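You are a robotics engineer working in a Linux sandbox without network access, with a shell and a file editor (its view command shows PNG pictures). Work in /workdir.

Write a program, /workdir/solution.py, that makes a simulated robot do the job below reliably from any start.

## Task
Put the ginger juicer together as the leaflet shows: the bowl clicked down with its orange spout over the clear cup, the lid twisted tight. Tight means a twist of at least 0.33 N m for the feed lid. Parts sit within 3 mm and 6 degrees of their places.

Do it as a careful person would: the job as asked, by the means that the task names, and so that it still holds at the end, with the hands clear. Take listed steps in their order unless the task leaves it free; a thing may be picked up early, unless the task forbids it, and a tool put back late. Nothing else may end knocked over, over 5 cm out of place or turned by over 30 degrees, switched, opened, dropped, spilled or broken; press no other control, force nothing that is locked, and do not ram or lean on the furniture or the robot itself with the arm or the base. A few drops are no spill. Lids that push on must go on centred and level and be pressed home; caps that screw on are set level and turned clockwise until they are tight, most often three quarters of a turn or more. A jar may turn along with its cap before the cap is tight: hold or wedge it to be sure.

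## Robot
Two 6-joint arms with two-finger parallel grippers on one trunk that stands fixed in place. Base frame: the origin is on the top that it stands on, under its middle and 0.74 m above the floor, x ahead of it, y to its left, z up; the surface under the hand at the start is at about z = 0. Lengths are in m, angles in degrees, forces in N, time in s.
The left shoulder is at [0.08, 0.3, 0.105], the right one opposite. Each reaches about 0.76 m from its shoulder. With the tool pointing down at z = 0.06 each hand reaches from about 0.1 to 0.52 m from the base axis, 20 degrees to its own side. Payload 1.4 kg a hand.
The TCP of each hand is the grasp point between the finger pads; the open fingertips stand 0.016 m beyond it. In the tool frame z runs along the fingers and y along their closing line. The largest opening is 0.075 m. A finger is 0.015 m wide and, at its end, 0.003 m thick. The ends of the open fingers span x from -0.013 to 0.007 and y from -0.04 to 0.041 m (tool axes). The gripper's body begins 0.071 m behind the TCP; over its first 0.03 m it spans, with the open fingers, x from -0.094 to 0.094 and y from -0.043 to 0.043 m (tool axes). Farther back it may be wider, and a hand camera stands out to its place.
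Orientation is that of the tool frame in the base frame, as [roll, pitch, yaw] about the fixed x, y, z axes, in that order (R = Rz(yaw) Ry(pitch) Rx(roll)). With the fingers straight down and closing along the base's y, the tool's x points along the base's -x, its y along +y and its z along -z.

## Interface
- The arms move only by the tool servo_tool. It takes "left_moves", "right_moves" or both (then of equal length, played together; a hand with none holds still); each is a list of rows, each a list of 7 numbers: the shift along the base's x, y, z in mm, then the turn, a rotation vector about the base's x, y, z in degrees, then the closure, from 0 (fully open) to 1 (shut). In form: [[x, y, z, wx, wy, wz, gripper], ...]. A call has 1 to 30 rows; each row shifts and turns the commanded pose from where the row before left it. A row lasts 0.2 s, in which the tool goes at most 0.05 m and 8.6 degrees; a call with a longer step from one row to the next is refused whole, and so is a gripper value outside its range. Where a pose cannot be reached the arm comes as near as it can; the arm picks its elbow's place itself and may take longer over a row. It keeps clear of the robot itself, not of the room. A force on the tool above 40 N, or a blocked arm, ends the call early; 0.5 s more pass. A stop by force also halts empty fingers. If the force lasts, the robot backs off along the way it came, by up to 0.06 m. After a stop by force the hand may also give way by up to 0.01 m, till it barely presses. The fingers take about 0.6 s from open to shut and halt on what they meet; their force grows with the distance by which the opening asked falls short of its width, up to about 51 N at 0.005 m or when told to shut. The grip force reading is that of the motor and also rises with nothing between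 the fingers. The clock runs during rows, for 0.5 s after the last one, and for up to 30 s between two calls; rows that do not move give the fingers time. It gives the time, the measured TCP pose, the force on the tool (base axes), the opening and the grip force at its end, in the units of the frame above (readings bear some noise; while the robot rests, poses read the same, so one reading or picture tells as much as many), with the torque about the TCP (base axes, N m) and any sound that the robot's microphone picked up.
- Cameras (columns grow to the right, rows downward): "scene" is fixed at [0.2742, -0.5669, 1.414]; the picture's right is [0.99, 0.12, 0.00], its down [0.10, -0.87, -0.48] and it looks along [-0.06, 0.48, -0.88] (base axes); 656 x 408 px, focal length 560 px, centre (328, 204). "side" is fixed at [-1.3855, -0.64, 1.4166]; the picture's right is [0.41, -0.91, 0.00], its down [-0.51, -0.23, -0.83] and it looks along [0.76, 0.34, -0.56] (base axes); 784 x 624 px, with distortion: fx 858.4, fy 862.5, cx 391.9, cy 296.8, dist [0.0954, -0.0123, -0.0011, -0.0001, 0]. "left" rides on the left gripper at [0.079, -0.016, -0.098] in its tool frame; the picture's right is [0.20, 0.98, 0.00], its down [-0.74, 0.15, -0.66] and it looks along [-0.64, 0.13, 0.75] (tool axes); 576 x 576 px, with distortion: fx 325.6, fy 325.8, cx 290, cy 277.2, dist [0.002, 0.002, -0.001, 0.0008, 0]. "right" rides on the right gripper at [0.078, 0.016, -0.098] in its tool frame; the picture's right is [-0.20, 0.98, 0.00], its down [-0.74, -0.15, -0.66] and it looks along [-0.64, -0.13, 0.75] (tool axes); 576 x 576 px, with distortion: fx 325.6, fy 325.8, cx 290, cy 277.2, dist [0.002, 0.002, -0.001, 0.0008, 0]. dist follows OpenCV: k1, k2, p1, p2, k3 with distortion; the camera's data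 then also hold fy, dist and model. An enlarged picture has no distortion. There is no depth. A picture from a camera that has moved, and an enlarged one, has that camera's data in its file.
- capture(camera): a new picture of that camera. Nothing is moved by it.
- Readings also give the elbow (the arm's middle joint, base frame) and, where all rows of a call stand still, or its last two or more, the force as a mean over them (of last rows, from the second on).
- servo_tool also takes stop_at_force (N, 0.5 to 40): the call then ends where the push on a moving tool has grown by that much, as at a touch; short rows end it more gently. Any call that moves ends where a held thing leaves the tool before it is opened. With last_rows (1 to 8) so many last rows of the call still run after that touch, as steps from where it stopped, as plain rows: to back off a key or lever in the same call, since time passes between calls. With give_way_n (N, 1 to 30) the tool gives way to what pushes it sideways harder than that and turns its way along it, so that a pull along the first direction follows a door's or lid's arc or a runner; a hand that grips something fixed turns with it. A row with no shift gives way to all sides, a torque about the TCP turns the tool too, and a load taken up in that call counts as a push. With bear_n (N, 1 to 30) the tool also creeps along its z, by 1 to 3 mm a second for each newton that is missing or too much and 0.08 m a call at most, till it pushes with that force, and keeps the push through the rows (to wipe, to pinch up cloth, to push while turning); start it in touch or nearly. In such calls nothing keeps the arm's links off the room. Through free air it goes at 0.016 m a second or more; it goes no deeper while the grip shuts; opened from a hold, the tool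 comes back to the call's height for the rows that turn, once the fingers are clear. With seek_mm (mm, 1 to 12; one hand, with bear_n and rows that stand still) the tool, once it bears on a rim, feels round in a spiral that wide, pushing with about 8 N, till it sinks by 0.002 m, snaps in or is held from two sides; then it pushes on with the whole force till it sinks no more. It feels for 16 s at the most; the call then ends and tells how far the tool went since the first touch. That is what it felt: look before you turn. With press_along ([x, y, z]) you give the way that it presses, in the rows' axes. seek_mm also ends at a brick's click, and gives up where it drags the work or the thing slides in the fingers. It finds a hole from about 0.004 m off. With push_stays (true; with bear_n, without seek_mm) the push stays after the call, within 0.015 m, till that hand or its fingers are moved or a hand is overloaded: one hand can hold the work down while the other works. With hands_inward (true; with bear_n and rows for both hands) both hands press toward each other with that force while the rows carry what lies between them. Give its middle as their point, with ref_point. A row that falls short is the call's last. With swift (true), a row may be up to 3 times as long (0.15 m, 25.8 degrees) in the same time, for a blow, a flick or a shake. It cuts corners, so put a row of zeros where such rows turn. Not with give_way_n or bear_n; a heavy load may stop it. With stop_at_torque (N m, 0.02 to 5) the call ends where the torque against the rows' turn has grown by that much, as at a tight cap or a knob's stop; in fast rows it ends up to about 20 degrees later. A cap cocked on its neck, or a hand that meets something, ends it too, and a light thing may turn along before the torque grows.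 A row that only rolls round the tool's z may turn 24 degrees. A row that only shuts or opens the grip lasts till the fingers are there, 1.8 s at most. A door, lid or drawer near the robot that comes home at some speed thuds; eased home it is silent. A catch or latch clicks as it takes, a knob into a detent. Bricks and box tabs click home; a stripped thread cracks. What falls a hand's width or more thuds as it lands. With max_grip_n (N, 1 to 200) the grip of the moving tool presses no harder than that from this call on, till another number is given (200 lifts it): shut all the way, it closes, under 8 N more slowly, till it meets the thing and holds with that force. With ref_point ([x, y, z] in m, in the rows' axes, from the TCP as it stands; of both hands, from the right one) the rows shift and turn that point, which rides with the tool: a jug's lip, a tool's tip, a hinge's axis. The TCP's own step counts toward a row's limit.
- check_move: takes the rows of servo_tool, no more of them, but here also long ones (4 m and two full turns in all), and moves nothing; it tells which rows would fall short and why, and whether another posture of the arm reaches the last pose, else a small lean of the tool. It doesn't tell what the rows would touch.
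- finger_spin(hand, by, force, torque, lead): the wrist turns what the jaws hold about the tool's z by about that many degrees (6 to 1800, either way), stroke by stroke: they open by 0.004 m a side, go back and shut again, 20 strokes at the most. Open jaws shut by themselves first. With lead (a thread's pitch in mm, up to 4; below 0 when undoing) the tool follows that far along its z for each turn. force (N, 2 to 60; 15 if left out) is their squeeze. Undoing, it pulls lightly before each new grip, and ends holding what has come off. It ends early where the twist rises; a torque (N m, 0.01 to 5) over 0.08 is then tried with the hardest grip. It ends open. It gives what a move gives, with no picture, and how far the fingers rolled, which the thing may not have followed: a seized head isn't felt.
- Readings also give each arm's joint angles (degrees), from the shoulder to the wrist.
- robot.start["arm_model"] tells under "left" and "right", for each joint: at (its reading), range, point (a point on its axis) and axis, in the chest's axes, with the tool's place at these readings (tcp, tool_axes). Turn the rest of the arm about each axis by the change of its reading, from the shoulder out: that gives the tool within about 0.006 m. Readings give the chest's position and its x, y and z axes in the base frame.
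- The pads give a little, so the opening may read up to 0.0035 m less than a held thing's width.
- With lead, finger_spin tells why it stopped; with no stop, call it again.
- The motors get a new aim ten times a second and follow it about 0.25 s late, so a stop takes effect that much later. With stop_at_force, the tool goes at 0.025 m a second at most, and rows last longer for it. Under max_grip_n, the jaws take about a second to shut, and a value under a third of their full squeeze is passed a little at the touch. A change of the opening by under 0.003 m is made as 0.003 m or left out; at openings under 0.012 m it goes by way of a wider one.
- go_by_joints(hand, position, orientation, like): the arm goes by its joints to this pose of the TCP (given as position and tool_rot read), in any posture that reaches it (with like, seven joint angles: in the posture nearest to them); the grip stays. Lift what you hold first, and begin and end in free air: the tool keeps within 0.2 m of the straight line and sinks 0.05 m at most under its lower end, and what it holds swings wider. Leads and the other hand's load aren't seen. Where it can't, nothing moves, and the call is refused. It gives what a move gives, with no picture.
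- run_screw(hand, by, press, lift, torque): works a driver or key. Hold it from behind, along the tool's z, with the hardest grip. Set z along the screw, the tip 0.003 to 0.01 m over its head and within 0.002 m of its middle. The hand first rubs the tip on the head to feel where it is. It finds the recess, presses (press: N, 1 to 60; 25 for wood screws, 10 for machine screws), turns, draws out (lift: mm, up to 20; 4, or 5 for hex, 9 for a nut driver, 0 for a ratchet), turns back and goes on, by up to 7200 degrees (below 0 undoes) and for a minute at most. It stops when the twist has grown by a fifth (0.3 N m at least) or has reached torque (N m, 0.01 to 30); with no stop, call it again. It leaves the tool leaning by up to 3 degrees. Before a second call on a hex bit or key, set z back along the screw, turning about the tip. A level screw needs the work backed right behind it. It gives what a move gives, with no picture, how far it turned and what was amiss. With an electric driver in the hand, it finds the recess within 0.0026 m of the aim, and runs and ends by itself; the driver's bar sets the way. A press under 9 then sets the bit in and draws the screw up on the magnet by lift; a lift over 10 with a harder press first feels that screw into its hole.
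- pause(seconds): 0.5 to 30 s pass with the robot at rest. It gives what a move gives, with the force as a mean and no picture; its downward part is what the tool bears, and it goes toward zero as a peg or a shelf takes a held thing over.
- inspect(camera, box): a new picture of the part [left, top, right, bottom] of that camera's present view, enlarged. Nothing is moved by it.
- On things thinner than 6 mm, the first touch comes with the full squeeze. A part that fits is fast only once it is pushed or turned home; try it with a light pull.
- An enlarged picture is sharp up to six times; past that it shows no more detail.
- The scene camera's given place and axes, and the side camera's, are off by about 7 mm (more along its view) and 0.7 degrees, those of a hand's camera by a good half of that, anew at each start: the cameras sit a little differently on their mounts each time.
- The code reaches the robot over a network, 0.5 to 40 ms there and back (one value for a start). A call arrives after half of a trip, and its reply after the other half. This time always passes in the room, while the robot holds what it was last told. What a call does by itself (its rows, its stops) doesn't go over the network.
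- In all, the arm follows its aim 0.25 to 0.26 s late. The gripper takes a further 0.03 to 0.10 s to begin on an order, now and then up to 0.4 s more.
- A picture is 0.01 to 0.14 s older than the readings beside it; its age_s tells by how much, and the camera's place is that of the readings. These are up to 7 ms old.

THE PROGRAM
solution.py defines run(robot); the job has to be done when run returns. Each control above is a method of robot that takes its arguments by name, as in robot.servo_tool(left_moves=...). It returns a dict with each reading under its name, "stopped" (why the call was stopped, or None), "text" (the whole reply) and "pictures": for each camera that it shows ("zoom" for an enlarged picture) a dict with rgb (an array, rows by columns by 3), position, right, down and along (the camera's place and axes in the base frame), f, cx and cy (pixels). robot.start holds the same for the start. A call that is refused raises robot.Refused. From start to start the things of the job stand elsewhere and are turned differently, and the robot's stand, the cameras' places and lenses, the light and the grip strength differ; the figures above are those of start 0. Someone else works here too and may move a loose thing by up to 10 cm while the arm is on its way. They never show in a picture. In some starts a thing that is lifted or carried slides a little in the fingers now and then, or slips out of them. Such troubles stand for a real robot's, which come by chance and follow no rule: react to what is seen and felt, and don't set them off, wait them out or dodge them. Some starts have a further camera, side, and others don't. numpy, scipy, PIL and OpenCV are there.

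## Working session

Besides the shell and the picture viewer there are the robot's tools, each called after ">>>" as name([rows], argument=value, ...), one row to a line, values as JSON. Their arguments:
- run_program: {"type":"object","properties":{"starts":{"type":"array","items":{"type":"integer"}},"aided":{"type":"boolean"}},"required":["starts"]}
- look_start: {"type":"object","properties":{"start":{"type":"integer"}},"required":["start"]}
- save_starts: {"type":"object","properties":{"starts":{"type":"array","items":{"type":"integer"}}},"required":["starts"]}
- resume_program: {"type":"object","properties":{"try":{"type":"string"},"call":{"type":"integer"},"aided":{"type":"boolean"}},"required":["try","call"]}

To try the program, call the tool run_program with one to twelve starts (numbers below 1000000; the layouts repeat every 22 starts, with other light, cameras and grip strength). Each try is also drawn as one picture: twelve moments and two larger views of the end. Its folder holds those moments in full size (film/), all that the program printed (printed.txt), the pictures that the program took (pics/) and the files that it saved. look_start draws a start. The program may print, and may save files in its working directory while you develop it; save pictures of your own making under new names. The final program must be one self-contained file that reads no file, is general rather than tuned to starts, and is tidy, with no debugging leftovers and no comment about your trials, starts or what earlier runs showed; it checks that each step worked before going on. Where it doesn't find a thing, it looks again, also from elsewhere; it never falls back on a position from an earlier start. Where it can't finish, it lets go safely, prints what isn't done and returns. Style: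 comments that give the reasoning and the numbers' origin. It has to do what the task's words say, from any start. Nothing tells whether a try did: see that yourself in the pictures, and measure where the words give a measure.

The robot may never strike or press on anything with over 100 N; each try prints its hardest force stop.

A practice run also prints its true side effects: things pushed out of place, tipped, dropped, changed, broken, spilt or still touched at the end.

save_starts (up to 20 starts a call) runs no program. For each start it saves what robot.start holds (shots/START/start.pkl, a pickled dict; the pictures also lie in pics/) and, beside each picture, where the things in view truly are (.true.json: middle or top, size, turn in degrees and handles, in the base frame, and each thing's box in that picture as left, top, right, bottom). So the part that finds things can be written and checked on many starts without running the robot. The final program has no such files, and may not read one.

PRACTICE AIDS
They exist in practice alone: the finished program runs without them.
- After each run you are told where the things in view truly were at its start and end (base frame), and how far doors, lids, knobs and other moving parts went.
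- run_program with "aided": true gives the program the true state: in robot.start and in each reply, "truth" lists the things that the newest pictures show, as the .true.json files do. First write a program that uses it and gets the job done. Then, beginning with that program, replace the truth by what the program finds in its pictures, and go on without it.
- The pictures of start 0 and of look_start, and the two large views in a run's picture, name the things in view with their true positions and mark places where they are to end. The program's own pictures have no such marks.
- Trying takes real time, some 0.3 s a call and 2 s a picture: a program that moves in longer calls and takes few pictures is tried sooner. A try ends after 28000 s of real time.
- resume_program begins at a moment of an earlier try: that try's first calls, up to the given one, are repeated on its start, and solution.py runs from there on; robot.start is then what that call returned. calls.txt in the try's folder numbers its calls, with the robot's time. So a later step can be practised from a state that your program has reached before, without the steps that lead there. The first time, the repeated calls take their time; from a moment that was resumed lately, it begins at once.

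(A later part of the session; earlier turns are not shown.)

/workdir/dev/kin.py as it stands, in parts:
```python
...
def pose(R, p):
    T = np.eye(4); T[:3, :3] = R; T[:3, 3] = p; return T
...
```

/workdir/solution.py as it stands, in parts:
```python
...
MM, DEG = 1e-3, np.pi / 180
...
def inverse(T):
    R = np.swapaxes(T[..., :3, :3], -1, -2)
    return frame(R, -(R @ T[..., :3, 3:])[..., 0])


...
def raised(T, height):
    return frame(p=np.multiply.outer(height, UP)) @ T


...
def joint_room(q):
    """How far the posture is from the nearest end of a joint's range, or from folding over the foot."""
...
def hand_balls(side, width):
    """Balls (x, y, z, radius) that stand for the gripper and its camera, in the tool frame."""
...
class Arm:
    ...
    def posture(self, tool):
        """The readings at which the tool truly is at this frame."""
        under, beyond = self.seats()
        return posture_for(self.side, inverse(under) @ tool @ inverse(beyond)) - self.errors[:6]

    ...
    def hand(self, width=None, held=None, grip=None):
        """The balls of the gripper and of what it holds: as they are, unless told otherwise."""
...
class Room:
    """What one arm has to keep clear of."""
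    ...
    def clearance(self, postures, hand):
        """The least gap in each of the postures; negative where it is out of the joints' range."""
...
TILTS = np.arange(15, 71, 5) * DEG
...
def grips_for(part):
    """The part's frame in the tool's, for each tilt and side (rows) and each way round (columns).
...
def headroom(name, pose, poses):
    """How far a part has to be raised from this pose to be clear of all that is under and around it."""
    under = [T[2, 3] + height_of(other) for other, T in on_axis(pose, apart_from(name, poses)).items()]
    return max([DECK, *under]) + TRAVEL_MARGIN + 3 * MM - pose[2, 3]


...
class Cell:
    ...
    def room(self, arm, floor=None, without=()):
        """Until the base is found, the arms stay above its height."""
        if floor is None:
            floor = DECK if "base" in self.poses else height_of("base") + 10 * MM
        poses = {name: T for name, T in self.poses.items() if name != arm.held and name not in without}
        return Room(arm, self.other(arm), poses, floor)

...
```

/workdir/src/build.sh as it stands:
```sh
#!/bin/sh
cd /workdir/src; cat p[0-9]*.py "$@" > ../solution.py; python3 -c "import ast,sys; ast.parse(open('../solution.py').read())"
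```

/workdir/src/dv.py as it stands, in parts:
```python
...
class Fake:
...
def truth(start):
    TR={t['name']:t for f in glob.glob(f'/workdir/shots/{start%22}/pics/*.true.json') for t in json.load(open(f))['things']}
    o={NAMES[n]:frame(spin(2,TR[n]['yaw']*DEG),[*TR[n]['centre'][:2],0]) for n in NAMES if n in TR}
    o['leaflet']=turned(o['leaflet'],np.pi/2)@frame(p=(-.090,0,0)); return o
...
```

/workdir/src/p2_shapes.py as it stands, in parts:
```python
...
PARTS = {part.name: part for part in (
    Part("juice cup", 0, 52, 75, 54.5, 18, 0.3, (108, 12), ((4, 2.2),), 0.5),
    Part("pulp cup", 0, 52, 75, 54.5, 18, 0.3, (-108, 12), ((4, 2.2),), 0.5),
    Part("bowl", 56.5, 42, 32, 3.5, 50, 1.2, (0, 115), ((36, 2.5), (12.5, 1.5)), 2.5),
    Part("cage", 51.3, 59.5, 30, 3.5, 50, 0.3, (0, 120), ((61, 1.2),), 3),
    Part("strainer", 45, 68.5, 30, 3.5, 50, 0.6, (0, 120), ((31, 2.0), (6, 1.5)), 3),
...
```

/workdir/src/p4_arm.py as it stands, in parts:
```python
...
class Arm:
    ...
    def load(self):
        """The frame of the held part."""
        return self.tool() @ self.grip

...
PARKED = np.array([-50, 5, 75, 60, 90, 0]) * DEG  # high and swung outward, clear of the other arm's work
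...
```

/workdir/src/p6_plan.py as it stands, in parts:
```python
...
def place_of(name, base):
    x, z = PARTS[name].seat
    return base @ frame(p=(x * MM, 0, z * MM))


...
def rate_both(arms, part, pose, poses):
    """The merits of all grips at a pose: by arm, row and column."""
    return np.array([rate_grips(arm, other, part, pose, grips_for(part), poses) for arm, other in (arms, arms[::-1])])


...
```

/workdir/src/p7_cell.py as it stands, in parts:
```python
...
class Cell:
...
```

```bash
cd /workdir/src; cat p8_job.py dev.py x2.py t12.py dv.py show.py
```

```text
# ---------------------------------------------------------------------------------------------
# The job
# ---------------------------------------------------------------------------------------------

class Job(Cell):
    def __init__(self, robot):
        super().__init__(robot)
        self.mounted = []

    def settle(self):
        reply = self.robot.pause(seconds=0.5)
        for arm in self.arms:
            arm.read(reply)

    def face(self, arm, points, wish, room=None):
        """Brings the camera to where it sees the most of these points; wish rates the postures further."""
        postures = self.viewpoints(arm, points.mean(0), (0.22, 0.28, 0.35), (15, 25, 35, 50, 65))
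        merit = 2 * self.in_sight(arm, postures, points).mean(1) + wish(postures)
        best = np.argsort(-merit)[:1500]
        eyes = arm.camera(postures[best])[:, None, None, :3, 3]
        # Lines of sight start 60 mm out from the points, clear of the thing that these lie on.
        rays = points[::4, None] + np.arange(0.06, 0.2, 0.025)[:, None] * unit(eyes - points[::4, None])
        room = room or self.room(arm)
        hidden = np.array([(np.minimum(room.distance(ray, room.tubes), room.distance_to_balls(ray, *room.others)) < 0)
                           .any(1).mean() for ray in rays])
        self.go_to_best(arm, postures[best], merit[best] - 2 * hidden, room)

    def on_table(self):
        return [name for name in PARTS if name in self.poses and name not in self.mounted]

    def look_again(self, arm, name, near):
        """Checks that the part and its neighbours still stand where they did. Seeks those that do not."""
        self.face(arm, carry(self.poses[name], part_balls(name)[:, :3]),
                  lambda postures: -length(postures - near) / (200 * DEG))
        self.settle()
        view = self.picture(arm)
        result = fit([view], self.poses, {other: loose_spread(other, 4, 0.3) for other in self.on_table()},
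                     reach=6 * MM, camera_spread=spread(2, 0.4))
        gone = [other for other in self.on_table() if result.support[other] < 0.2
                and (other == name or result.seen[other] > 0.6)]
        before = {other: self.poses.pop(other) for other in gone}
        for other, pose in before.items():
            self.seek(other, [view], around(pose[:3, 3], 0.14))
        if any(length((self.poses[other] - pose)[:3, 3]) > 8 * MM for other, pose in before.items()):
            return False
        if name not in gone:
            self.poses[name] = standing(result.poses[name])
        return True

    def take(self, arm, name, grip):
        """Picks a part up. False if it, or a neighbour, turned out to be elsewhere."""
        part = PARTS[name]

        def over(height):
            return raised(self.poses[name] @ inverse(grip), height)

        lift = headroom(name, self.poses[name], self.poses)
        arm.closure = 1 - part.opening * MM / FULL_WIDTH
        if not self.look_again(arm, name, arm.posture(over(lift))):
            return False
        self.travel(arm, arm.posture(over(lift)))
        # From 12 mm over the part the camera gives its place in the hand's own terms.
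        arm.glide(arm.line(over(height_of(name) - (part.tips - 12) * MM)))
        self.settle()
        result = fit([self.picture(arm)], self.poses, {name: loose_spread(name, 4, 0.7)}, camera_spread=spread(0, 0))
        if result.support[name] < 0.2:
            arm.glide(arm.line(over(lift)))
            return False
        pose = result.poses[name]
        arm.glide(arm.line(pose @ inverse(grip)))
        arm.grip = inverse(arm.tool()) @ pose
        arm.shut(part.force)
        print('width', arm.width / MM)
        arm.held = name
        arm.carry_to(raised(pose, lift))
        self.watch(arm)
        return True

    def fetch(self, name, target):
        for _ in range(4):
            for arm in self.arms:
                self.park(arm)
            merit, arm, grip = best_grip(self.arms, name, self.poses[name], target, self.poses)
            print('plan', name, arm.name, merit, 180 - lean(grip) / DEG)
            if self.take(arm, name, grip):
                return arm

    def watch(self, arm, observer=None, point=None):
        """Measures where the held part is."""
        self.settle()
        name, views = arm.held, [self.picture(arm)]
        if observer:
            views.append(self.picture(observer, point, 0.11))
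        result = fit(views, {**self.poses, name: arm.load()}, {name: loose_spread(name, 3, 2)},
                     anchors=["base"] if observer else [], camera_spread=spread(1.0, 0.2) * bool(observer) + 1e-7)
        self.poses[name] = result.poses[name]
        arm.grip = inverse(arm.tool()) @ result.poses[name]
        return result

    def bring(self, arm, target):
        """Carries the held part over its place, and the other camera to beside it."""
        name, observer = arm.held, self.other(arm)
        rest = {other: T for other, T in self.poses.items() if other != name}
        if name != "bowl":
            merit = rate_grips(arm, observer, name, target, turned(arm.grip, -TURNS), rest)
            target = turned(target, TURNS[(merit + 0.5 * np.roll(merit, 1) + 0.5 * np.roll(merit, -1)).argmax()])
        self.travel(arm, arm.posture(raised(target, headroom(name, target, rest)) @ inverse(arm.grip)))
        room = self.room(observer, without=[name])
        for height in (0, 0.5):
            room.add(arm, arm.posture(raised(target, height * headroom(name, target, rest)) @ inverse(arm.grip)), arm.hand())
        mouth = raised(target, PARTS[name].mouth * MM)
        radius = BULK[name][:, 3].max()
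        ring = radius * spin(2, TURNS[::3])[:, :, 0]
        points = np.vstack([carry(mouth, ring + z * UP) for z in (-0.04, 0, 0.04)])
        own = unit((arm.camera() - target)[:2, 3])

        def wish(postures):
            way = (observer.camera(postures) - mouth)[:, :3, 3]
            return -0.5 * abs(unit(way[:, :2]) @ own) - abs(unit(way)[:, 2] - 0.35) - 2 * length(way)

        observer.closure = 0.0
        self.face(observer, points, wish, room)
        return target


# ======================================= DEV ==========================================
import pickle, time, os, sys
np.set_printoptions(precision=2, suppress=True, linewidth=200)
NAMES={'pulp cup':'pulp cup','juice cup':'juice cup','wiper cage':'cage','cone strainer':'strainer','juicer auger':'auger','juicer pusher':'pusher','juicer bowl':'bowl','feed lid':'lid','juicer base':'base'}
class Spy:
    def __init__(s, robot, n=0): s.robot, s.start, s.n, s.truth, s.last = robot, robot.start, n, {}, None
    def __getattr__(s, k):
        f = getattr(s.robot, k)
        if not callable(f) or k == 'Refused': return f
        def call(**kw):
            r = f(**kw); s.n += 1; s.last = r if 'left_position' in r else s.last
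            with open('log.txt', 'a') as o:
                o.write(f"--- {s.n} {k} " + ' '.join(f"{a}={len(b) if a.endswith('moves') else b}" for a, b in kw.items()) + ' by ' + '<'.join(sys._getframe(i).f_code.co_name for i in range(1, 5)) + '\n')
                if k not in ('capture', 'inspect'):
                    o.write('\n'.join(l for l in r['text'].splitlines() if not l.startswith(('chest', 'left_elbow', 'right_elbow', 'truth'))) + '\n')
            for t in r.get('truth') or (): s.truth[NAMES.get(t['name'], t['name'])] = (s.n, t)
            if r.get('stopped'): print(f'  [{s.n}] STOPPED', r['stopped'])
            for line in r['text'].splitlines():
                if any(w in line.lower() for w in ('sound', 'click', 'thud', 'crack', 'heard')): print(f'  [{s.n}] {line}')
            return r
        return call
def dots(im, uv, c=(255, 0, 255), r=6):
    for p in uv: cv2.circle(im, (int(p[0] * 8), int(p[1] * 8)), r, c, -1, cv2.LINE_AA, 3)
def overlay(v, poses, names, step=0.005):
    im = np.ascontiguousarray(v.image[..., ::-1].clip(0, 255).astype(np.uint8))
    for n, c in zip(names, [(255, 0, 255), (255, 255, 0), (0, 255, 0), (0, 255, 255), (0, 0, 255), (255, 0, 0)] * 3):
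        P, *_ = outline(n, poses, v.camera, step); uv = v.project(carry(inverse(v.camera) @ poses[n], P)); dots(im, uv[v.shows(uv)], c)
    return im
JOB = None
def rel(T):
    """pose relative to base in world-like axes, mm / deg"""
    b = JOB.poses['base']; R = spin(2, heading(b) + np.pi / 2); p = R.T @ (T - b)[:3, 3]; z = R.T @ T[:3, 2]
    return f"({p[0]/MM:.1f},{p[1]/MM:.1f},{p[2]/MM:.1f}) lean({z[0]/DEG:.1f},{z[1]/DEG:.1f}) yaw {wrap(heading(T)-heading(b))/DEG:.1f}"
def true_rel(name):
    tr = JOB.robot.truth
    if name not in tr or 'base' not in tr: return ''
    n, t = tr[name]; b = tr['base'][1]
    return f"| true[{n}] ({(t['centre'][0]-b['centre'][0])/MM:.0f},{(t['centre'][1]-b['centre'][1])/MM:.0f},{t['foot_top_z'][0]/MM:.0f}..{t['foot_top_z'][1]/MM:.0f}) tilt {t['tilt']} yaw {wrap((t['yaw']-b['yaw'])*DEG)/DEG:.0f}"
_fit = fit
def fit(views, poses, loose, anchors=(), **k):
    r = _fit(views, poses, loose, anchors, **k)
    caller = sys._getframe(1).f_code.co_name
    if caller not in ('refined', '<listcomp>', 'find') and JOB:
        n = JOB.robot.n
        for name in loose:
            if name not in BULK or (len(loose) > 1 and r.seen[name] < 0.3): continue
            d = untwist(inverse(poses[name]) @ r.poses[name])
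            print(f"  [{n}] {caller} {name} {rel(r.poses[name])} sup {r.support[name]:.2f}/{r.seen[name]:.1f} moved {length(d[:3])/MM:.1f}mm {length(d[3:])/DEG:.1f}d",
                  ' '.join(f"{a}:{r.support[a]:.2f}/{r.seen[a]:.1f}" for a in anchors), true_rel(name))
        cv2.imwrite(f'fit_{n:04d}.jpg', np.hstack([overlay(v, r.poses, [*loose, *anchors]) for v in views[-3:]]))
        if os.environ.get('KEEP', '1') == '1':
            pickle.dump(dict(views=[pack(v) for v in views],
                             poses=poses, loose=loose, anchors=anchors, k=k, arms=[(a.errors, a.mount) for a in JOB.arms], result=r.poses, truth=dict(JOB.robot.truth)), open(f'fit_{n:04d}.pkl', 'wb'))
    return r
_find = find
def pack(v): return dict(arm=v.arm.name, q=v.q, image=v.image.astype(np.float16), focal=v.focal, centre=v.centre, distortion=v.distortion, free=np.packbits(v.free))
def find(views, name, known, area):
    p = _find(views, name, known, area)
    if p is None or name == 'juice cup':
        pickle.dump(dict(views=[pack(v) for v in views], poses=known, name=name, area=area, arms=[(a.errors, a.mount) for a in JOB.arms], truth=dict(JOB.robot.truth)), open(f'find_{JOB.robot.n:04d}.pkl', 'wb'))
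    print(f'  [{JOB.robot.n}] find {name} in {len(views)} views:', 'NONE' if p is None else rel(p), true_rel(name))
    return p
_play = Arm.play
def play(self, commands, *a, **k):
    with open('log.txt', 'a') as o: o.write(f"=== play {self.name} from {self.command / DEG} via {len(commands)}: " + ' '.join(str(np.round(c / DEG, 1)) for c in list(commands)[-4:]) + '\n')
    return _play(self, commands, *a, **k)
Arm.play = play
_glide = Arm.glide
def glide(self, postures, *a, **k):
    _glide(self, postures, *a, **k)
    d = (self.tool() - self.tool(postures[-1]))[:3, 3] / MM
    with open('log.txt', 'a') as o: o.write(f"=== MISS {self.name} {self.held} {(self.q - postures[-1]) / DEG} mm {d} lead {self.lead.ravel() / DEG}\n")
Arm.glide = glide
def checkpoint(label, **extra):
    j = JOB; n = j.robot.n
    arms = [{k: v for k, v in vars(a).items() if k not in ('robot', 'window')} for a in j.arms]
    pickle.dump(dict(n=n, arms=arms, job={k: v for k, v in vars(j).items() if k not in ('robot', 'arms')}, truth=j.robot.truth, extra=extra), open(f'state_{n}.pkl', 'wb'))
    print(f'== checkpoint {label}: call {n}')
def begin(robot, state=None):
    global JOB
    spy = Spy(robot); extra = {}
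    if state:
        spy.start = dict(robot.start)
        if len(spy.start.get('pictures') or {}) < 2 or 'left' not in spy.start['pictures'] or 'right' not in spy.start['pictures']:
            spy.start['pictures'] = pickle.load(open('/workdir/shots/0/start.pkl', 'rb'))['pictures']
        if 'left_position' not in spy.start: spy.start.update({k: v for k, v in robot.pause(seconds=0.5).items() if k != 'pictures'}); spy.n += 1
    JOB = Job(spy)
    if state:
        D = pickle.load(open(state, 'rb')); spy.n += D['n']; spy.truth = D['truth']; vars(JOB).update(D['job']); extra = D['extra']
        for a, d in zip(JOB.arms, D['arms']): vars(a).update(d)
    return JOB, extra
def force(arm):
    r = JOB.robot.last
    return f"F {np.array(r[arm.name+'_wrist_force'])} M {np.array(r[arm.name+'_moment'])} w {arm.width/MM:.1f} g {r[arm.name+'_finger_force']}"
def peek(job, obs, *names):
    job.robot.capture(camera=obs.name)
    for n in names: print('     ', n, true_rel(n), job.robot.truth[n][1]['centre'])
def run(robot):
    job, extra = begin(robot, '/workdir/runs/026_start25/state_459.pkl')
    name = 'lid'; arm = job.arms[1]; obs = job.other(arm); t0 = frame(p=(-1.3 * MM, 1.3 * MM, 0)) @ extra['target']
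    pt = raised(t0, PARTS[name].mouth * MM)[:3, 3] + 0.02 * UP
    import io, contextlib
    for dx, dy in ((3, 0), (0, -3), (-3, 0), (0, 3.5), (2.5, 2.5), (-3, -3), (0, 0)):
        target = frame(p=(dx * MM, dy * MM, 0)) @ t0
        with contextlib.redirect_stdout(io.StringIO()):
          for h in (32, 25, 18, 12):
            arm.carry_to(raised(target, h * MM), learn=h < 30)
            job.watch(arm, obs, pt)
        print(dx, dy, 'held', rel(arm.load()), true_rel('lid'))
        arm.held = None; arm.open_to(70 * MM); peek(job, obs, 'lid')
        if (dx, dy) == (0, 0): break
        arm.shut(50); arm.held = name
        arm.carry_to(raised(t0, 25 * MM))
        with contextlib.redirect_stdout(io.StringIO()): job.watch(arm, obs, pt)
    seat = raised(t0, 5 * MM)
    checkpoint('lid on', target=seat)
    for stroke in range(3):
        arm.glide(arm.posture(turned(seat, np.arange(0 if stroke == 0 else a, 46, 5) * DEG) @ inverse(arm.grip)))
        arm.shut(50); arm.held = name; peek(job, obs, 'lid')
        try:
            arm.play_opts = dict(stop_at_torque=0.5)
            path = arm.posture(turned(seat, np.arange(43, -46, -2) * DEG) @ inverse(arm.grip))
            _p = Arm.play
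            Arm.play = lambda s, c, rest=0: _p(s, c, rest, stop_at_torque=0.5)
            arm.take_stock = lambda reply: setattr(arm, 'command', arm.q.copy())
            arm.glide(path, learn=False, push=3)
        except Trouble as e: print(e)
        Arm.play = _p
        a = wrap(heading(arm.load()) - heading(seat)) / DEG
        print('a', a, rel(arm.load()), force(arm)); peek(job, obs, 'lid', 'base')
        arm.held = None; arm.open_to(70 * MM); peek(job, obs, 'lid')
from dv import *
st=pickle.load(open('../shots/0/start.pkl','rb')); cell=Cell(Fake(st))
for a in cell.arms: a.q=PARKED.copy()
for s in map(int,sys.argv[1:]) if sys.argv[1:] else range(20):
    P=truth(s); o=[]; t=time.time()
    for n,part in PARTS.items():
        for k in range(3):
            try: a,g,stop=plan(cell.arms,part,P)
            except NoWay as e: o.append('!!!'+n); break
            m=rate_grips(a,cell.other(a),part,P[n],g[None],P)[0]
            o.append(f"{n[:4]} {a.name[0]}{180-lean(g)/DEG:.0f} {m:+.2f}"+('' if stop is None else f'->{stop[:2,3]}'))
            if stop is None: break
            P[n]=stop
        P[n]=place_of(n,P['base'])
        if n=='bowl': m=rate_both(cell.arms,BOWL_FLOOR,P[n],P); a,g=best_grip(cell.arms,BOWL_FLOOR,m); o.append(f'PRESS {m.max():.2f} {180-lean(g)/DEG:.0f}')
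        if n=='lid':
            m=rate_both(cell.arms,part,P[n],P); o.append('TWIST '+str([round(within(m,k).max(),2) for k in (4,5,6)]))
    print(f'{s:2d}',' '.join(o),round(time.time()-t,1),flush=True)
import sys,pickle,time,glob,json; sys.path.insert(0,'/workdir')
from solution import *
np.set_printoptions(precision=3, suppress=True, linewidth=220)
class Fake:
    def __init__(s,start): s.start=start
def dots(im,uv,c=(255,0,255),r=6):
    for p in uv: cv2.circle(im,(int(p[0]*8),int(p[1]*8)),r,c,-1,cv2.LINE_AA,3)
def draw(v,poses,names=None,step=0.004,mask=True):
    im=np.ascontiguousarray(v.image[...,::-1].clip(0,255).astype(np.uint8))
    if mask: im[cv2.morphologyEx(v.free,cv2.MORPH_GRADIENT,np.ones((2,2),np.uint8))>0]=(255,128,0)
    for n in names or poses:
        P,*_=outline(n,poses,v.camera,step); uv=v.project(carry(inverse(v.camera)@poses[n],P)); dots(im,uv[v.shows(uv)])
    return im
def sheet(ims,cols,path='/tmp/a.png',size=None):
    if size: ims=[cv2.resize(i,(size,size*i.shape[0]//i.shape[1]),interpolation=cv2.INTER_AREA) for i in ims]
    ims=list(ims)
    while len(ims)%cols: ims.append(np.zeros_like(ims[0]))
    cv2.imwrite(path,np.vstack([np.hstack(ims[i:i+cols]) for i in range(0,len(ims),cols)]))
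NAMES={'pulp cup':'pulp cup','juice cup':'juice cup','wiper cage':'cage','cone strainer':'strainer','juicer auger':'auger','juicer pusher':'pusher','juicer bowl':'bowl','feed lid':'lid','juicer base':'base','juicer leaflet':'leaflet'}
def truth(start):
    TR={t['name']:t for f in glob.glob(f'/workdir/shots/{start%22}/pics/*.true.json') for t in json.load(open(f))['things']}
    o={NAMES[n]:frame(spin(2,TR[n]['yaw']*DEG),[*TR[n]['centre'][:2],0]) for n in NAMES if n in TR}
    o['leaflet']=turned(o['leaflet'],np.pi/2)@frame(p=(-.090,0,0)); return o
class Sim:
    """kinematic stand-in for the robot"""
    def __init__(s,start):
        s.start=start; s.T={h:frame(Rotation.from_euler('xyz',start[h+'_tool_rot'],degrees=True).as_matrix(),start[h+'_position']) for h in ('left','right')}
        s.w={h:.075 for h in s.T}; s.calls=0; s.rows=0; s.pics=0
    def servo_tool(s,left_moves=None,right_moves=None,**k):
        s.calls+=1
        for h,m in (('left',left_moves),('right',right_moves)):
            for r in m or ():
                r=np.array(r); assert length(r[:3])<50 and length(r[3:6])<8.6,r; s.rows+=1
                s.T[h]=frame(Rotation.from_rotvec(r[3:6]*DEG).as_matrix()@s.T[h][:3,:3],s.T[h][:3,3]+r[:3]*MM); s.w[h]=.075*(1-r[6])
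        o={'stopped':None,'text':''}
        for h in s.T: o.update({h+'_position':s.T[h][:3,3],h+'_tool_rot':Rotation.from_matrix(s.T[h][:3,:3]).as_euler('xyz',degrees=True),h+'_width':s.w[h]})
        return o
    def capture(s,camera): s.pics+=1; return s.start
def load_survey(path):
    D=pickle.load(open(path,'rb')); cell=Cell(Fake(D['start'])); views=[]
    for a,e,m in zip(cell.arms,D['errors'],D['mounts']):
        a.errors,a.mount=e,m; a.window=View(D['start']['pictures'][a.name],a); a.window.blank_out(FULL_WIDTH,np.zeros((0,4)))
    for cam,pic,st in D['log']:
        for a,(q,w) in zip(cell.arms,st): a.q,a.width=q,w
        cell.robot.capture=lambda camera:{'pictures':{cam:pic}}
        views.append(cell.picture(cell.arms[cam=='right']))
    cell.poses={'base':D['poses']['base']}; cell.views=views
    st=int(path.split('start')[1].split('/')[0]); TR=truth(st); b=D['poses']['base']
    if abs(wrap(heading(b)-heading(TR['base'])))>1.5: b=turned(b,np.pi)
    A=b@inverse(TR['base'])
    return cell,{n:A@T for n,T in TR.items()}

def unpack(path):
    D=pickle.load(open(path,'rb')); st=pickle.load(open('/workdir/shots/0/start.pkl','rb')); cell=Cell(Fake(st)); views=[]
    for a,(e,m) in zip(cell.arms,D['arms']): a.errors,a.mount=e,m
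    for d in D['views']:
        v=View.__new__(View); v.__dict__.update(d); v.arm=cell.arms[d['arm']=='right']; v.image=d['image'].astype(np.float32)
        v.free=np.unpackbits(d['free'])[:v.image[...,0].size].reshape(v.image.shape[:2]); v.fields={}; views.append(v)
    D['views']=views; D['cell']=cell
    return D
def true_poses(D):
    """truth in the calibrated frame"""
    T={n:frame(spin(2,t['yaw']*DEG),[*t['centre'][:2],t['foot_top_z'][0]]) for n,(k,t) in D['truth'].items() if n in BULK}
    A=D['poses']['base']@inverse(T['base']); return {n:A@x for n,x in T.items()}
import cv2,sys,numpy as np
d=sys.argv[1]; ims=[]
for n in sys.argv[2:]:
    im=cv2.imread(f'/workdir/runs/{d}/fit_{int(n):04d}.jpg'); ims+=[im[:,i:i+576] for i in range(0,im.shape[1],576)]
cols=min(3,len(ims)) if len(ims)!=4 else 2
while len(ims)%cols: ims.append(ims[0]*0)
o=np.vstack([np.hstack(ims[i:i+cols]) for i in range(0,len(ims),cols)])
if o.shape[1]>1500: o=cv2.resize(o,None,fx=1500/o.shape[1],fy=1500/o.shape[1],interpolation=cv2.INTER_AREA)
cv2.imwrite('/tmp/a.png',o)
```

```bash
cd /workdir/src; ./build.sh; cat > t16.py <<'E'
from dv import *
st=pickle.load(open('../shots/0/start.pkl','rb')); cell=Cell(Fake(st))
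for a in cell.arms: a.q=PARKED.copy()
for s in (4,17,18):
    P=truth(s); print(s,{n:(T[:2,3].round(3)) for n,T in P.items()})
    part=PARTS['juice cup']
    tk=rate_both(cell.arms,part,P['juice cup'],P); se=rate_both(cell.arms,part,place_of('juice cup',P['base']),P)
    print(' taking',tk.max(-1).round(2)); print(' setting',se.max(-1).round(2))
E
python3 t16.py
```

```text
4 {'pulp cup': array([0.085, 0.084]), 'juice cup': array([0.182, 0.33 ]), 'cage': array([0.2  , 0.452]), 'strainer': array([ 0.171, -0.132]), 'auger': array([0.463, 0.098]), 'pusher': array([0.183, 0.23 ]), 'bowl': array([0.429, 0.387]), 'lid': array([ 0.383, -0.116]), 'base': array([0.33 , 0.145]), 'leaflet': array([0.529, 0.145])}
 taking [[-0.02 -0.    0.01  0.01 -0.06 -0.16 -0.33 -0.48 -0.81 -1.7  -1.91 -2.04]
 [-9.1  -9.1  -9.1  -9.1  -9.1  -9.1  -9.1  -9.1  -2.98 -0.02 -1.64 -0.8 ]]
 setting [[-0.07 -0.05 -0.21 -0.16 -0.13 -0.11 -0.1  -0.13 -0.19 -0.25 -0.21 -0.1 ]
 [-0.31  0.14  0.58  0.72  0.78  0.86  0.95  1.    1.    1.    0.87  0.06]]
17 {'pulp cup': array([0.094, 0.102]), 'juice cup': array([0.158, 0.332]), 'cage': array([0.168, 0.458]), 'strainer': array([ 0.132, -0.072]), 'auger': array([0.461, 0.021]), 'pusher': array([0.448, 0.133]), 'bowl': array([0.431, 0.457]), 'lid': array([ 0.488, -0.159]), 'base': array([0.33 , 0.145]), 'leaflet': array([0.522, 0.161])}
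 taking [[-0.11 -0.01 -0.14 -0.23 -0.34 -0.51 -0.72 -1.65 -1.88 -2.   -2.11 -2.35]
 [-9.1  -9.1  -9.1  -9.1  -9.1  -9.1  -9.1  -9.1  -4.25 -3.84 -2.61 -2.23]]
 setting [[-0.07 -0.05 -0.21 -0.16 -0.13 -0.11 -0.1  -0.13 -0.19 -0.25 -0.21 -0.1 ]
 [-0.31  0.14  0.58  0.72  0.78  0.86  0.95  1.    1.    1.    0.87  0.06]]
18 {'pulp cup': array([0.172, 0.094]), 'juice cup': array([0.19 , 0.235]), 'cage': array([0.183, 0.433]), 'strainer': array([ 0.212, -0.211]), 'auger': array([ 0.469, -0.001]), 'pusher': array([ 0.19 , -0.056]), 'bowl': array([0.43 , 0.371]), 'lid': array([ 0.499, -0.156]), 'base': array([0.33 , 0.145]), 'leaflet': array([0.529, 0.145])}
 taking [[ 0.05  0.15  0.23  0.2   0.09 -0.01 -0.08 -0.12 -0.3  -0.47 -1.03 -1.8 ]
 [-9.1  -9.1  -9.1  -9.1  -9.1  -0.16  0.1   0.14  0.11  0.01  0.06 -0.74]]
 setting [[-0.07 -0.05 -0.21 -0.16 -0.13 -0.11 -0.1  -0.13 -0.19 -0.29 -0.33 -0.1 ]
 [-0.31  0.14  0.58  0.72  0.78  0.86  0.95  1.    1.    1.    0.87  0.06]]
```

View /workdir/shots/4/pics/000_scene.png

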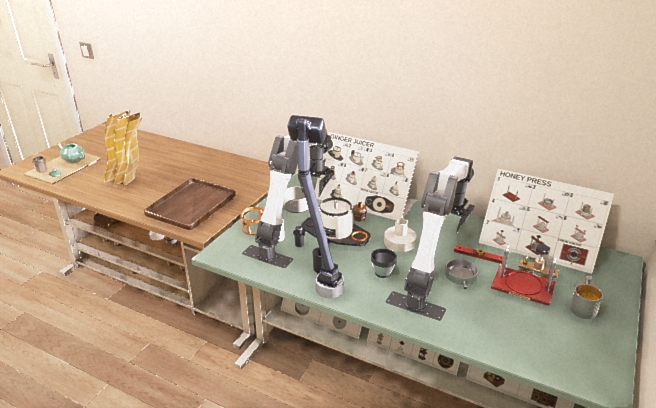

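```bash
cd /workdir/src; cat > t16.py <<'E'
from dv import *
import solution as S
st=pickle.load(open('../shots/0/start.pkl','rb')); cell=Cell(Fake(st))
for a in cell.arms: a.q=PARKED.copy()
S.TILTS=np.arange(-30,71,5)*DEG
for s in (4,17,18):
    P=truth(s); part=PARTS['juice cup']; arm,other=cell.arms
    g=grips_for(part); pose=P['juice cup']
    tk=rate_both(cell.arms,part,pose,P)[0]
    print(s)
    for r in range(len(S.TILTS)):
        tools=pose@inverse(g[r]); H=np.array([0,.3,1])*headroom(part.name,pose,P)
        q=arm.posture(raised(tools[:,None],H)); room=joint_room(q).min(1)/DEG
        c=tk[r].argmax(); hand=hand_balls(1,.075)
        apart={k:T for k,T in P.items() if k!='juice cup'}
        gaps=Room(arm,other,apart).clearance(q[c],hand)/MM; g0=Room(arm,other,{}).clearance(q[c],hand)/MM; g1=Room(arm,other,P).clearance(q[c],hand[hand[:,2]<-.02])/MM
        print(f'  tilt {S.TILTS[r]/DEG:.0f} best {tk[r].max():.2f} maxroom {room.max():.0f} room {room[c]:.0f} q {(q[c,0]/DEG).round()} {(q[c,2]/DEG).round()} gaps {gaps.round()} {g0.round()} {g1.round()}')
E
python3 t16.py
```

```text
4
  tilt -30 best -0.71 maxroom -12 room -12 q [-69. -15. 144.  71.  67.  47.] [-69. -20. 120. 100.  67.  47.] gaps [   -0.     8. -1000.] [    2.     8. -1000.] [   -0.     8. -1000.]
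  tilt -25 best -0.67 maxroom -11 room -11 q [ 37. -18. 143.  71. 110. -50.] [ 37. -22. 118.  99. 110. -50.] gaps [   -3.    10. -1000.] [    4.    10. -1000.] [   -3.    10. -1000.]
  tilt -20 best -0.63 maxroom -11 room -11 q [-57. -19. 141.  71.  74.  51.] [-57. -21. 115.  99.  74.  51.] gaps [    4.    16. -1000.] [    6.    16. -1000.] [    4.    16. -1000.]
  tilt -15 best -0.59 maxroom -10 room -10 q [ 25. -22. 140.  71. 102. -54.] [ 25. -23. 114.  98. 102. -54.] gaps [    6.    18. -1000.] [    6.    18. -1000.] [    6.    18. -1000.]
  tilt -10 best -0.54 maxroom -9 room -9 q [-39. -18. 136.  70.  83.  41.] [-39. -18. 109.  97.  83.  41.] gaps [   17.    25. -1000.] [   17.    25. -1000.] [   14.    25. -1000.]
  tilt -5 best -0.44 maxroom -7 room -7 q [-13. -15. 132.  68.  90.  -2.] [-13. -15. 105.  95.  90.  -2.] gaps [  -16.    -4. -1000.] [  -16.    -4. -1000.] [  -16.    -4. -1000.]
  tilt 0 best -0.33 maxroom -5 room -5 q [-13. -21. 135.  66.  90.  -3.] [-13. -19. 107.  93.  90.  -3.] gaps [  -23.    -6. -1000.] [  -23.    -6. -1000.] [  -23.    -6. -1000.]
  tilt 5 best -0.21 maxroom -2 room -2 q [-13. -26. 137.  64.  90.  -3.] [-13. -24. 108.  90.  90.  -3.] gaps [  -29.   -10. -1000.] [  -29.   -10. -1000.] [  -29.   -10. -1000.]
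  tilt 10 best -0.09 maxroom 0 room 0 q [-13. -32. 140.  63.  89.  -3.] [-13. -28. 110.  88.  89.  -3.] gaps [-34. -17.  15.] [-34. -17.  15.] [-34. -17.  15.]
  tilt 15 best -0.02 maxroom 3 room 2 q [-14. -38. 142.  62.  84. -23.] [-14. -32. 112.  86.  84. -23.] gaps [-28. -16.  22.] [-28. -16.  22.] [-28. -16.  22.]
  tilt 20 best -0.00 maxroom 5 room 2 q [-18. -43. 144.  63.  78. -36.] [-18. -36. 114.  86.  78. -36.] gaps [-18.  -4.  32.] [-18.  -4.  32.] [-18.  -4.  32.]
  tilt 25 best 0.01 maxroom 4 room 2 q [ -3. -47. 145.  64. 108.  44.] [ -3. -39. 115.  86. 108.  44.] gaps [13. 25. 64.] [13. 25. 64.] [13. 25. 66.]
  tilt 30 best 0.01 maxroom 2 room 2 q [  4. -50. 147.  65. 114.  50.] [  4. -41. 117.  86. 114.  50.] gaps [ 8. 22. 66.] [ 8. 22. 66.] [ 8. 22. 66.]
  tilt 35 best -0.06 maxroom 1 room 1 q [ 13. -52. 148.  66. 121.  58.] [ 13. -43. 118.  87. 121.  58.] gaps [ 2. 19. 62.] [ 2. 19. 62.] [ 2. 19. 62.]
  tilt 40 best -0.16 maxroom -1 room -1 q [-50. -55. 150.  69.  53. -64.] [-50. -45. 120.  89.  53. -64.] gaps [-19. -15.  24.] [-19. -15.  24.] [-19. -15.  24.]
  tilt 45 best -0.33 maxroom -5 room -5 q [ 31. -61. 152.  70. 132.  64.] [ 31. -50. 123.  89. 132.  64.] gaps [-1000. -1000. -1000.] [-1000. -1000. -1000.] [-1000. -1000. -1000.]
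  tilt 50 best -0.48 maxroom -8 room -8 q [-72. -60. 154.  77.  41. -77.] [-72. -50. 124.  96.  41. -77.] gaps [-1000. -1000. -1000.] [-1000. -1000. -1000.] [-1000. -1000. -1000.]
  tilt 55 best -0.81 maxroom -14 room -14 q [ 53. -80. 156.  80. 141.  61.] [ 53. -62. 128.  91. 141.  61.] gaps [-1000. -1000. -1000.] [-1000. -1000. -1000.] [-1000. -1000. -1000.]
  tilt 60 best -1.70 maxroom -32 room -32 q [ 63. -31. 154.  91. 143. 130.] [ 63. -34. 128. 120. 143. 130.] gaps [-1000. -1000. -1000.] [-1000. -1000. -1000.] [-1000. -1000. -1000.]
  tilt 65 best -1.91 maxroom -36 room -36 q [ 55.  -9. 148.  93. 138. 149.] [ 55. -19. 126. 124. 138. 149.] gaps [-1000. -1000. -1000.] [-1000. -1000. -1000.] [-1000. -1000. -1000.]
  tilt 70 best -2.04 maxroom -39 room -39 q [ -88.   -3.  149.   94.   43. -157.] [ -88.  -17.  129.  127.   43. -157.] gaps [-1000. -1000. -1000.] [-1000. -1000. -1000.] [-1000. -1000. -1000.]
17
  tilt -30 best -0.85 maxroom -15 room -15 q [-69.  -9. 140.  74.  73.  33.] [-69. -15. 117. 103.  73.  33.] gaps [   -9.     1. -1000.] [   -9.     1. -1000.] [   -9.     1. -1000.]
  tilt -25 best -0.80 maxroom -14 room -14 q [ 27. -12. 139.  73. 105. -34.] [ 27. -17. 115. 102. 105. -34.] gaps [   -6.     2. -1000.] [   -6.     2. -1000.] [   -6.     2. -1000.]
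  tilt -20 best -0.75 maxroom -13 room -13 q [-58. -16. 139.  73.  78.  36.] [-58. -19. 114. 101.  78.  36.] gaps [   -6.     2. -1000.] [   -6.     2. -1000.] [   -6.     2. -1000.]
  tilt -15 best -0.69 maxroom -12 room -12 q [-46. -16. 136.  72.  83.  29.] [-46. -17. 110. 100.  83.  29.] gaps [    9.     8. -1000.] [    9.     8. -1000.] [    9.    12. -1000.]
  tilt -10 best -0.62 maxroom -10 room -10 q [-17. -15. 134.  71.  90.  -1.] [-17. -15. 107.  98.  90.  -1.] gaps [  -23.   -13. -1000.] [  -23.   -13. -1000.] [  -23.   -13. -1000.]
  tilt -5 best -0.52 maxroom -8 room -8 q [-17. -20. 136.  70.  90.  -1.] [-17. -20. 108.  96.  90.  -1.] gaps [  -30.   -16. -1000.] [  -30.   -16. -1000.] [  -30.   -16. -1000.]
  tilt 0 best -0.42 maxroom -6 room -6 q [-17. -26. 138.  68.  90.  -1.] [-17. -24. 109.  94.  90.  -1.] gaps [  -36.   -17. -1000.] [  -36.   -17. -1000.] [  -36.   -17. -1000.]
  tilt 5 best -0.32 maxroom -4 room -4 q [-18. -32. 140.  67.  90.  -2.] [-18. -28. 111.  92.  90.  -2.] gaps [  -42.   -19. -1000.] [  -42.   -19. -1000.] [  -42.   -19. -1000.]
  tilt 10 best -0.22 maxroom -2 room -2 q [-18. -38. 142.  66.  90.  -2.] [-18. -33. 112.  90.  90.  -2.] gaps [  -48.   -23. -1000.] [  -48.   -23. -1000.] [  -48.   -23. -1000.]
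  tilt 15 best -0.11 maxroom -0 room -0 q [-18. -45. 144.  66.  89.  -2.] [-18. -37. 114.  88.  89.  -2.] gaps [-53. -29.   9.] [-53. -29.   9.] [-53. -29.   9.]
  tilt 20 best -0.01 maxroom 2 room 2 q [-18. -51. 146.  65.  89.  -2.] [-18. -42. 116.  86.  89.  -2.] gaps [-56. -36.  10.] [-56. -36.  10.] [-56. -36.  10.]
  tilt 25 best -0.14 maxroom -1 room -1 q [ -7. -55. 147.  68. 105.  36.] [ -7. -44. 117.  88. 105.  36.] gaps [-3. 12. 46.] [-3. 12. 46.] [-3. 12. 46.]
  tilt 30 best -0.23 maxroom -3 room -3 q [-40. -57. 148.  71.  66. -50.] [-40. -46. 117.  90.  66. -50.] gaps [-1000. -1000. -1000.] [-1000. -1000. -1000.] [-1000. -1000. -1000.]
  tilt 35 best -0.34 maxroom -5 room -5 q [-52. -59. 149.  74.  58. -62.] [-52. -47. 119.  93.  58. -62.] gaps [-1000. -1000. -1000.] [-1000. -1000. -1000.] [-1000. -1000. -1000.]
  tilt 40 best -0.51 maxroom -8 room -8 q [-63. -66. 151.  76.  54. -60.] [-63. -52. 121.  93.  54. -60.] gaps [-1000. -1000. -1000.] [-1000. -1000. -1000.] [-1000. -1000. -1000.]
  tilt 45 best -0.72 maxroom -12 room -12 q [-77. -72. 152.  82.  48. -64.] [-77. -56. 122.  96.  48. -64.] gaps [-1000. -1000. -1000.] [-1000. -1000. -1000.] [-1000. -1000. -1000.]
  tilt 50 best -1.65 maxroom -31 room -31 q [ 56. -40. 151.  94. 135. 123.] [ 56. -37. 123. 119. 135. 123.] gaps [-1000. -1000. -1000.] [-1000. -1000. -1000.] [-1000. -1000. -1000.]
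  tilt 55 best -1.88 maxroom -36 room -36 q [ -84.  -19.  146.   94.   50. -144.] [ -84.  -24.  122.  124.   50. -144.] gaps [-1000. -1000. -1000.] [-1000. -1000. -1000.] [-1000. -1000. -1000.]
  tilt 60 best -2.00 maxroom -38 room -38 q [ -82.   -8.  143.   96.   53. -154.] [ -82.  -16.  121.  126.   53. -154.] gaps [-1000. -1000. -1000.] [-1000. -1000. -1000.] [-1000. -1000. -1000.]
  tilt 65 best -2.11 maxroom -40 room -40 q [ -93.   -6.  147.   96.   51. -158.] [ -93.  -17.  126.  128.   51. -158.] gaps [-1000. -1000. -1000.] [-1000. -1000. -1000.] [-1000. -1000. -1000.]
  tilt 70 best -2.35 maxroom -45 room -45 q [ 72.  -5. 152.  97. 129. 163.] [ 72. -19. 132. 131. 129. 163.] gaps [-1000. -1000. -1000.] [-1000. -1000. -1000.] [-1000. -1000. -1000.]
18
  tilt -30 best -0.55 maxroom -9 room -9 q [-30. -22. 148.  68.  63.  62.] [-30. -26. 123.  97.  63.  62.] gaps [   -0.     4. -1000.] [   -0.     4. -1000.] [   -0.     4. -1000.]
  tilt -25 best -0.44 maxroom -7 room -7 q [-26. -62. 157.  76.  66. 111.] [-26. -51. 128.  95.  66. 111.] gaps [-1000. -1000. -1000.] [-1000. -1000. -1000.] [-1000. -1000. -1000.]
  tilt -20 best -0.39 maxroom -6 room -6 q [-13. -60. 155.  74.  73. 124.] [-13. -50. 125.  94.  73. 124.] gaps [-1000. -1000. -1000.] [-1000. -1000. -1000.] [-1000. -1000. -1000.]
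  tilt -15 best -0.44 maxroom -7 room -7 q [-10. -51. 151.  73.  76. 116.] [-10. -43. 122.  95.  76. 116.] gaps [  -37.   -25. -1000.] [  -37.   -25. -1000.] [  -37.   -25. -1000.]
  tilt -10 best -0.45 maxroom -7 room -7 q [ -3. -21. 138.  68.  81.  62.] [ -3. -21. 111.  95.  81.  62.] gaps [   24.    36. -1000.] [   24.    36. -1000.] [   14.    36. -1000.]
  tilt -5 best -0.39 maxroom -6 room -6 q [ 17. -12. 130.  67.  88.  22.] [ 17. -12. 103.  94.  88.  22.] gaps [   -9.    14. -1000.] [   32.    40. -1000.] [   -9.    14. -1000.]
  tilt 0 best -0.26 maxroom -3 room -3 q [ 26. -16. 131.  64.  90.   1.] [ 26. -15. 104.  91.  90.   1.] gaps [   -5.     9. -1000.] [   -5.     9. -1000.] [   -5.     9. -1000.]
  tilt 5 best -0.13 maxroom -1 room -1 q [ 26. -21. 134.  62.  90.   1.] [ 26. -19. 106.  89.  90.   1.] gaps [-11.   3.  24.] [-11.   3.  24.] [-11.   3.  24.]
  tilt 10 best -0.01 maxroom 2 room 2 q [ 29. -27. 137.  60.  87. -16.] [ 29. -24. 108.  86.  87. -16.] gaps [-18.  -6.  24.] [-18.  -6.  24.] [-18.  -6.  24.]
  tilt 15 best 0.05 maxroom 5 room 3 q [ 26. -33. 140.  60.  98.  30.] [ 26. -28. 110.  85.  98.  30.] gaps [11. 34. 62.] [20. 34. 62.] [11. 34. 62.]
  tilt 20 best 0.15 maxroom 8 room 5 q [ 30. -37. 142.  59. 101.  33.] [ 30. -32. 112.  83. 101.  33.] gaps [16. 33. 63.] [16. 33. 63.] [15. 33. 63.]
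  tilt 25 best 0.23 maxroom 8 room 7 q [ 34. -42. 144.  58. 106.  37.] [ 34. -36. 114.  81. 106.  37.] gaps [12. 27. 64.] [12. 27. 64.] [12. 27. 64.]
  tilt 30 best 0.20 maxroom 6 room 6 q [ 40. -47. 146.  58. 111.  41.] [ 40. -39. 117.  80. 111.  41.] gaps [10. 21. 63.] [10. 21. 63.] [10. 21. 63.]
  tilt 35 best 0.09 maxroom 5 room 4 q [ 47. -50. 148.  58. 117.  46.] [ 47. -42. 119.  80. 117.  46.] gaps [ 8. 16. 59.] [ 8. 16. 59.] [ 8. 16. 59.]
  tilt 40 best -0.01 maxroom 3 room 2 q [ 54. -53. 150.  60. 124.  52.] [ 54. -44. 121.  81. 124.  52.] gaps [ 8. 11. 56.] [ 8. 11. 56.] [ 8. 11. 56.]
  tilt 45 best -0.08 maxroom 0 room 0 q [ 63. -54. 152.  62. 131.  61.] [ 63. -46. 122.  83. 131.  61.] gaps [ 8.  7. 51.] [ 8.  7. 51.] [ 8.  7. 51.]
  tilt 50 best -0.12 maxroom -0 room -0 q [ 73. -53. 153.  66. 138.  71.] [ 73. -45. 124.  87. 138.  71.] gaps [ 3.  5. 41.] [ 3.  5. 41.] [ 3.  5. 41.]
  tilt 55 best -0.30 maxroom -4 room -4 q [-29. -54. 155.  70.  35. -80.] [-29. -46. 126.  92.  35. -80.] gaps [-1000. -1000. -1000.] [-1000. -1000. -1000.] [-1000. -1000. -1000.]
  tilt 60 best -0.47 maxroom -7 room -7 q [-39. -64. 159.  75.  31. -78.] [-39. -53. 130.  93.  31. -78.] gaps [-1000. -1000. -1000.] [-1000. -1000. -1000.] [-1000. -1000. -1000.]
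  tilt 65 best -1.03 maxroom -19 room -19 q [-57. -67. 161.  89.  25. -94.] [-57. -56. 133. 107.  25. -94.] gaps [-1000. -1000. -1000.] [-1000. -1000. -1000.] [-1000. -1000. -1000.]
  tilt 70 best -1.80 maxroom -34 room -34 q [100. -13. 153.  89. 148. 144.] [100. -24. 132. 122. 148. 144.] gaps [-1000. -1000. -1000.] [-1000. -1000. -1000.] [-1000. -1000. -1000.]
```

```bash
cd /workdir/src; grep -h -B22 -A3 "heard" ../runs/023*/log.txt | head -60; python3 - <<'E'
import pickle
st=pickle.load(open('/workdir/shots/0/start.pkl','rb')); print([k for k in st])
E
grep -h -i "left the tool" ../runs/*/log.txt | sort | uniq -c | head
```

```text
=== MISS left None [ 0.33  0.18  0.25  0.02 -0.01  0.04] mm [-2.17 -0.84 -2.49] lead [-0.56 -0.83 -2.26 -0.38 -0.76 -1.06  0.25  1.3  -0.67  1.31  0.85  0.17]
--- 241 capture camera=right by call<peek<run<<module>
=== play left from [ 42.31  11.85  99.67  59.01  83.25 -10.5 ] via 2: [ 42.7  13.3 100.3  60.9  83.5 -11.1] [ 42.3  13.1 100.   60.9  83.5 -11.1]
--- 242 servo_tool left_moves=6 max_grip_n=50 by call<play<play<glide
time: 476.6
left_position: [0.325, 0.0297, 0.138]
left_tool_rot: [-177.3, 28.8, 124.9]
left_wrist_force: [-1.5, -1.3, 20.6]
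left_mean force: [-1.76, -1.09, 19.45]
left_moment: [0.2, -0.25, 0.03]
left_width: 0.0302
left_finger_force: 0.1
left_joint angles: [43.1, 7.1, 0.0, 95.9, 49.2, 81.6, -10.6]
right_position: [0.2493, -0.16, 0.2472]
right_tool_rot: [128.0, 45.4, -169.1]
right_wrist_force: [2.1, -1.1, 1.8]
right_mean force: [1.62, -1.05, 1.63]
right_moment: [-0.08, 0.11, -0.06]
right_width: 0.0751
right_finger_force: 0.0
right_joint angles: [1.1, -29.4, 0.0, 115.6, 59.2, 31.7, -13.0]
left joints allow a turn about the tool's z of: [110.0, -130.0]
heard: snap
=== MISS left None [ 0.32  0.64  0.51  0.17 -0.26 -0.06] mm [-3.56 -0.27 -6.74] lead [-0.56 -0.83 -2.26 -0.38 -0.76 -1.06  0.25  1.3  -0.67  1.31  0.85  0.17]
--- 243 capture camera=right by call<peek<run<<module>
=== play left from [ 42.33  13.09 100.01  60.91  83.52 -11.14] via 2: [ 42.7  15.2 101.9  62.5  84.4 -11.2] [ 42.4  14.6 101.4  62.3  84.6 -11.2]
['stopped', 'text', 'time', 'left_position', 'left_tool_rot', 'left_wrist_force', 'left_moment', 'left_width', 'left_finger_force', 'left_joint angles', 'left_elbow', 'right_position', 'right_tool_rot', 'right_wrist_force', 'right_moment', 'right_width', 'right_finger_force', 'right_joint angles', 'right_elbow', 'chest position', 'chest axes', 'pictures', 'arm_model']
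      1 stopped in row 8 (right hand): the held thing left the tool; the commanded pose is now the measured one
```

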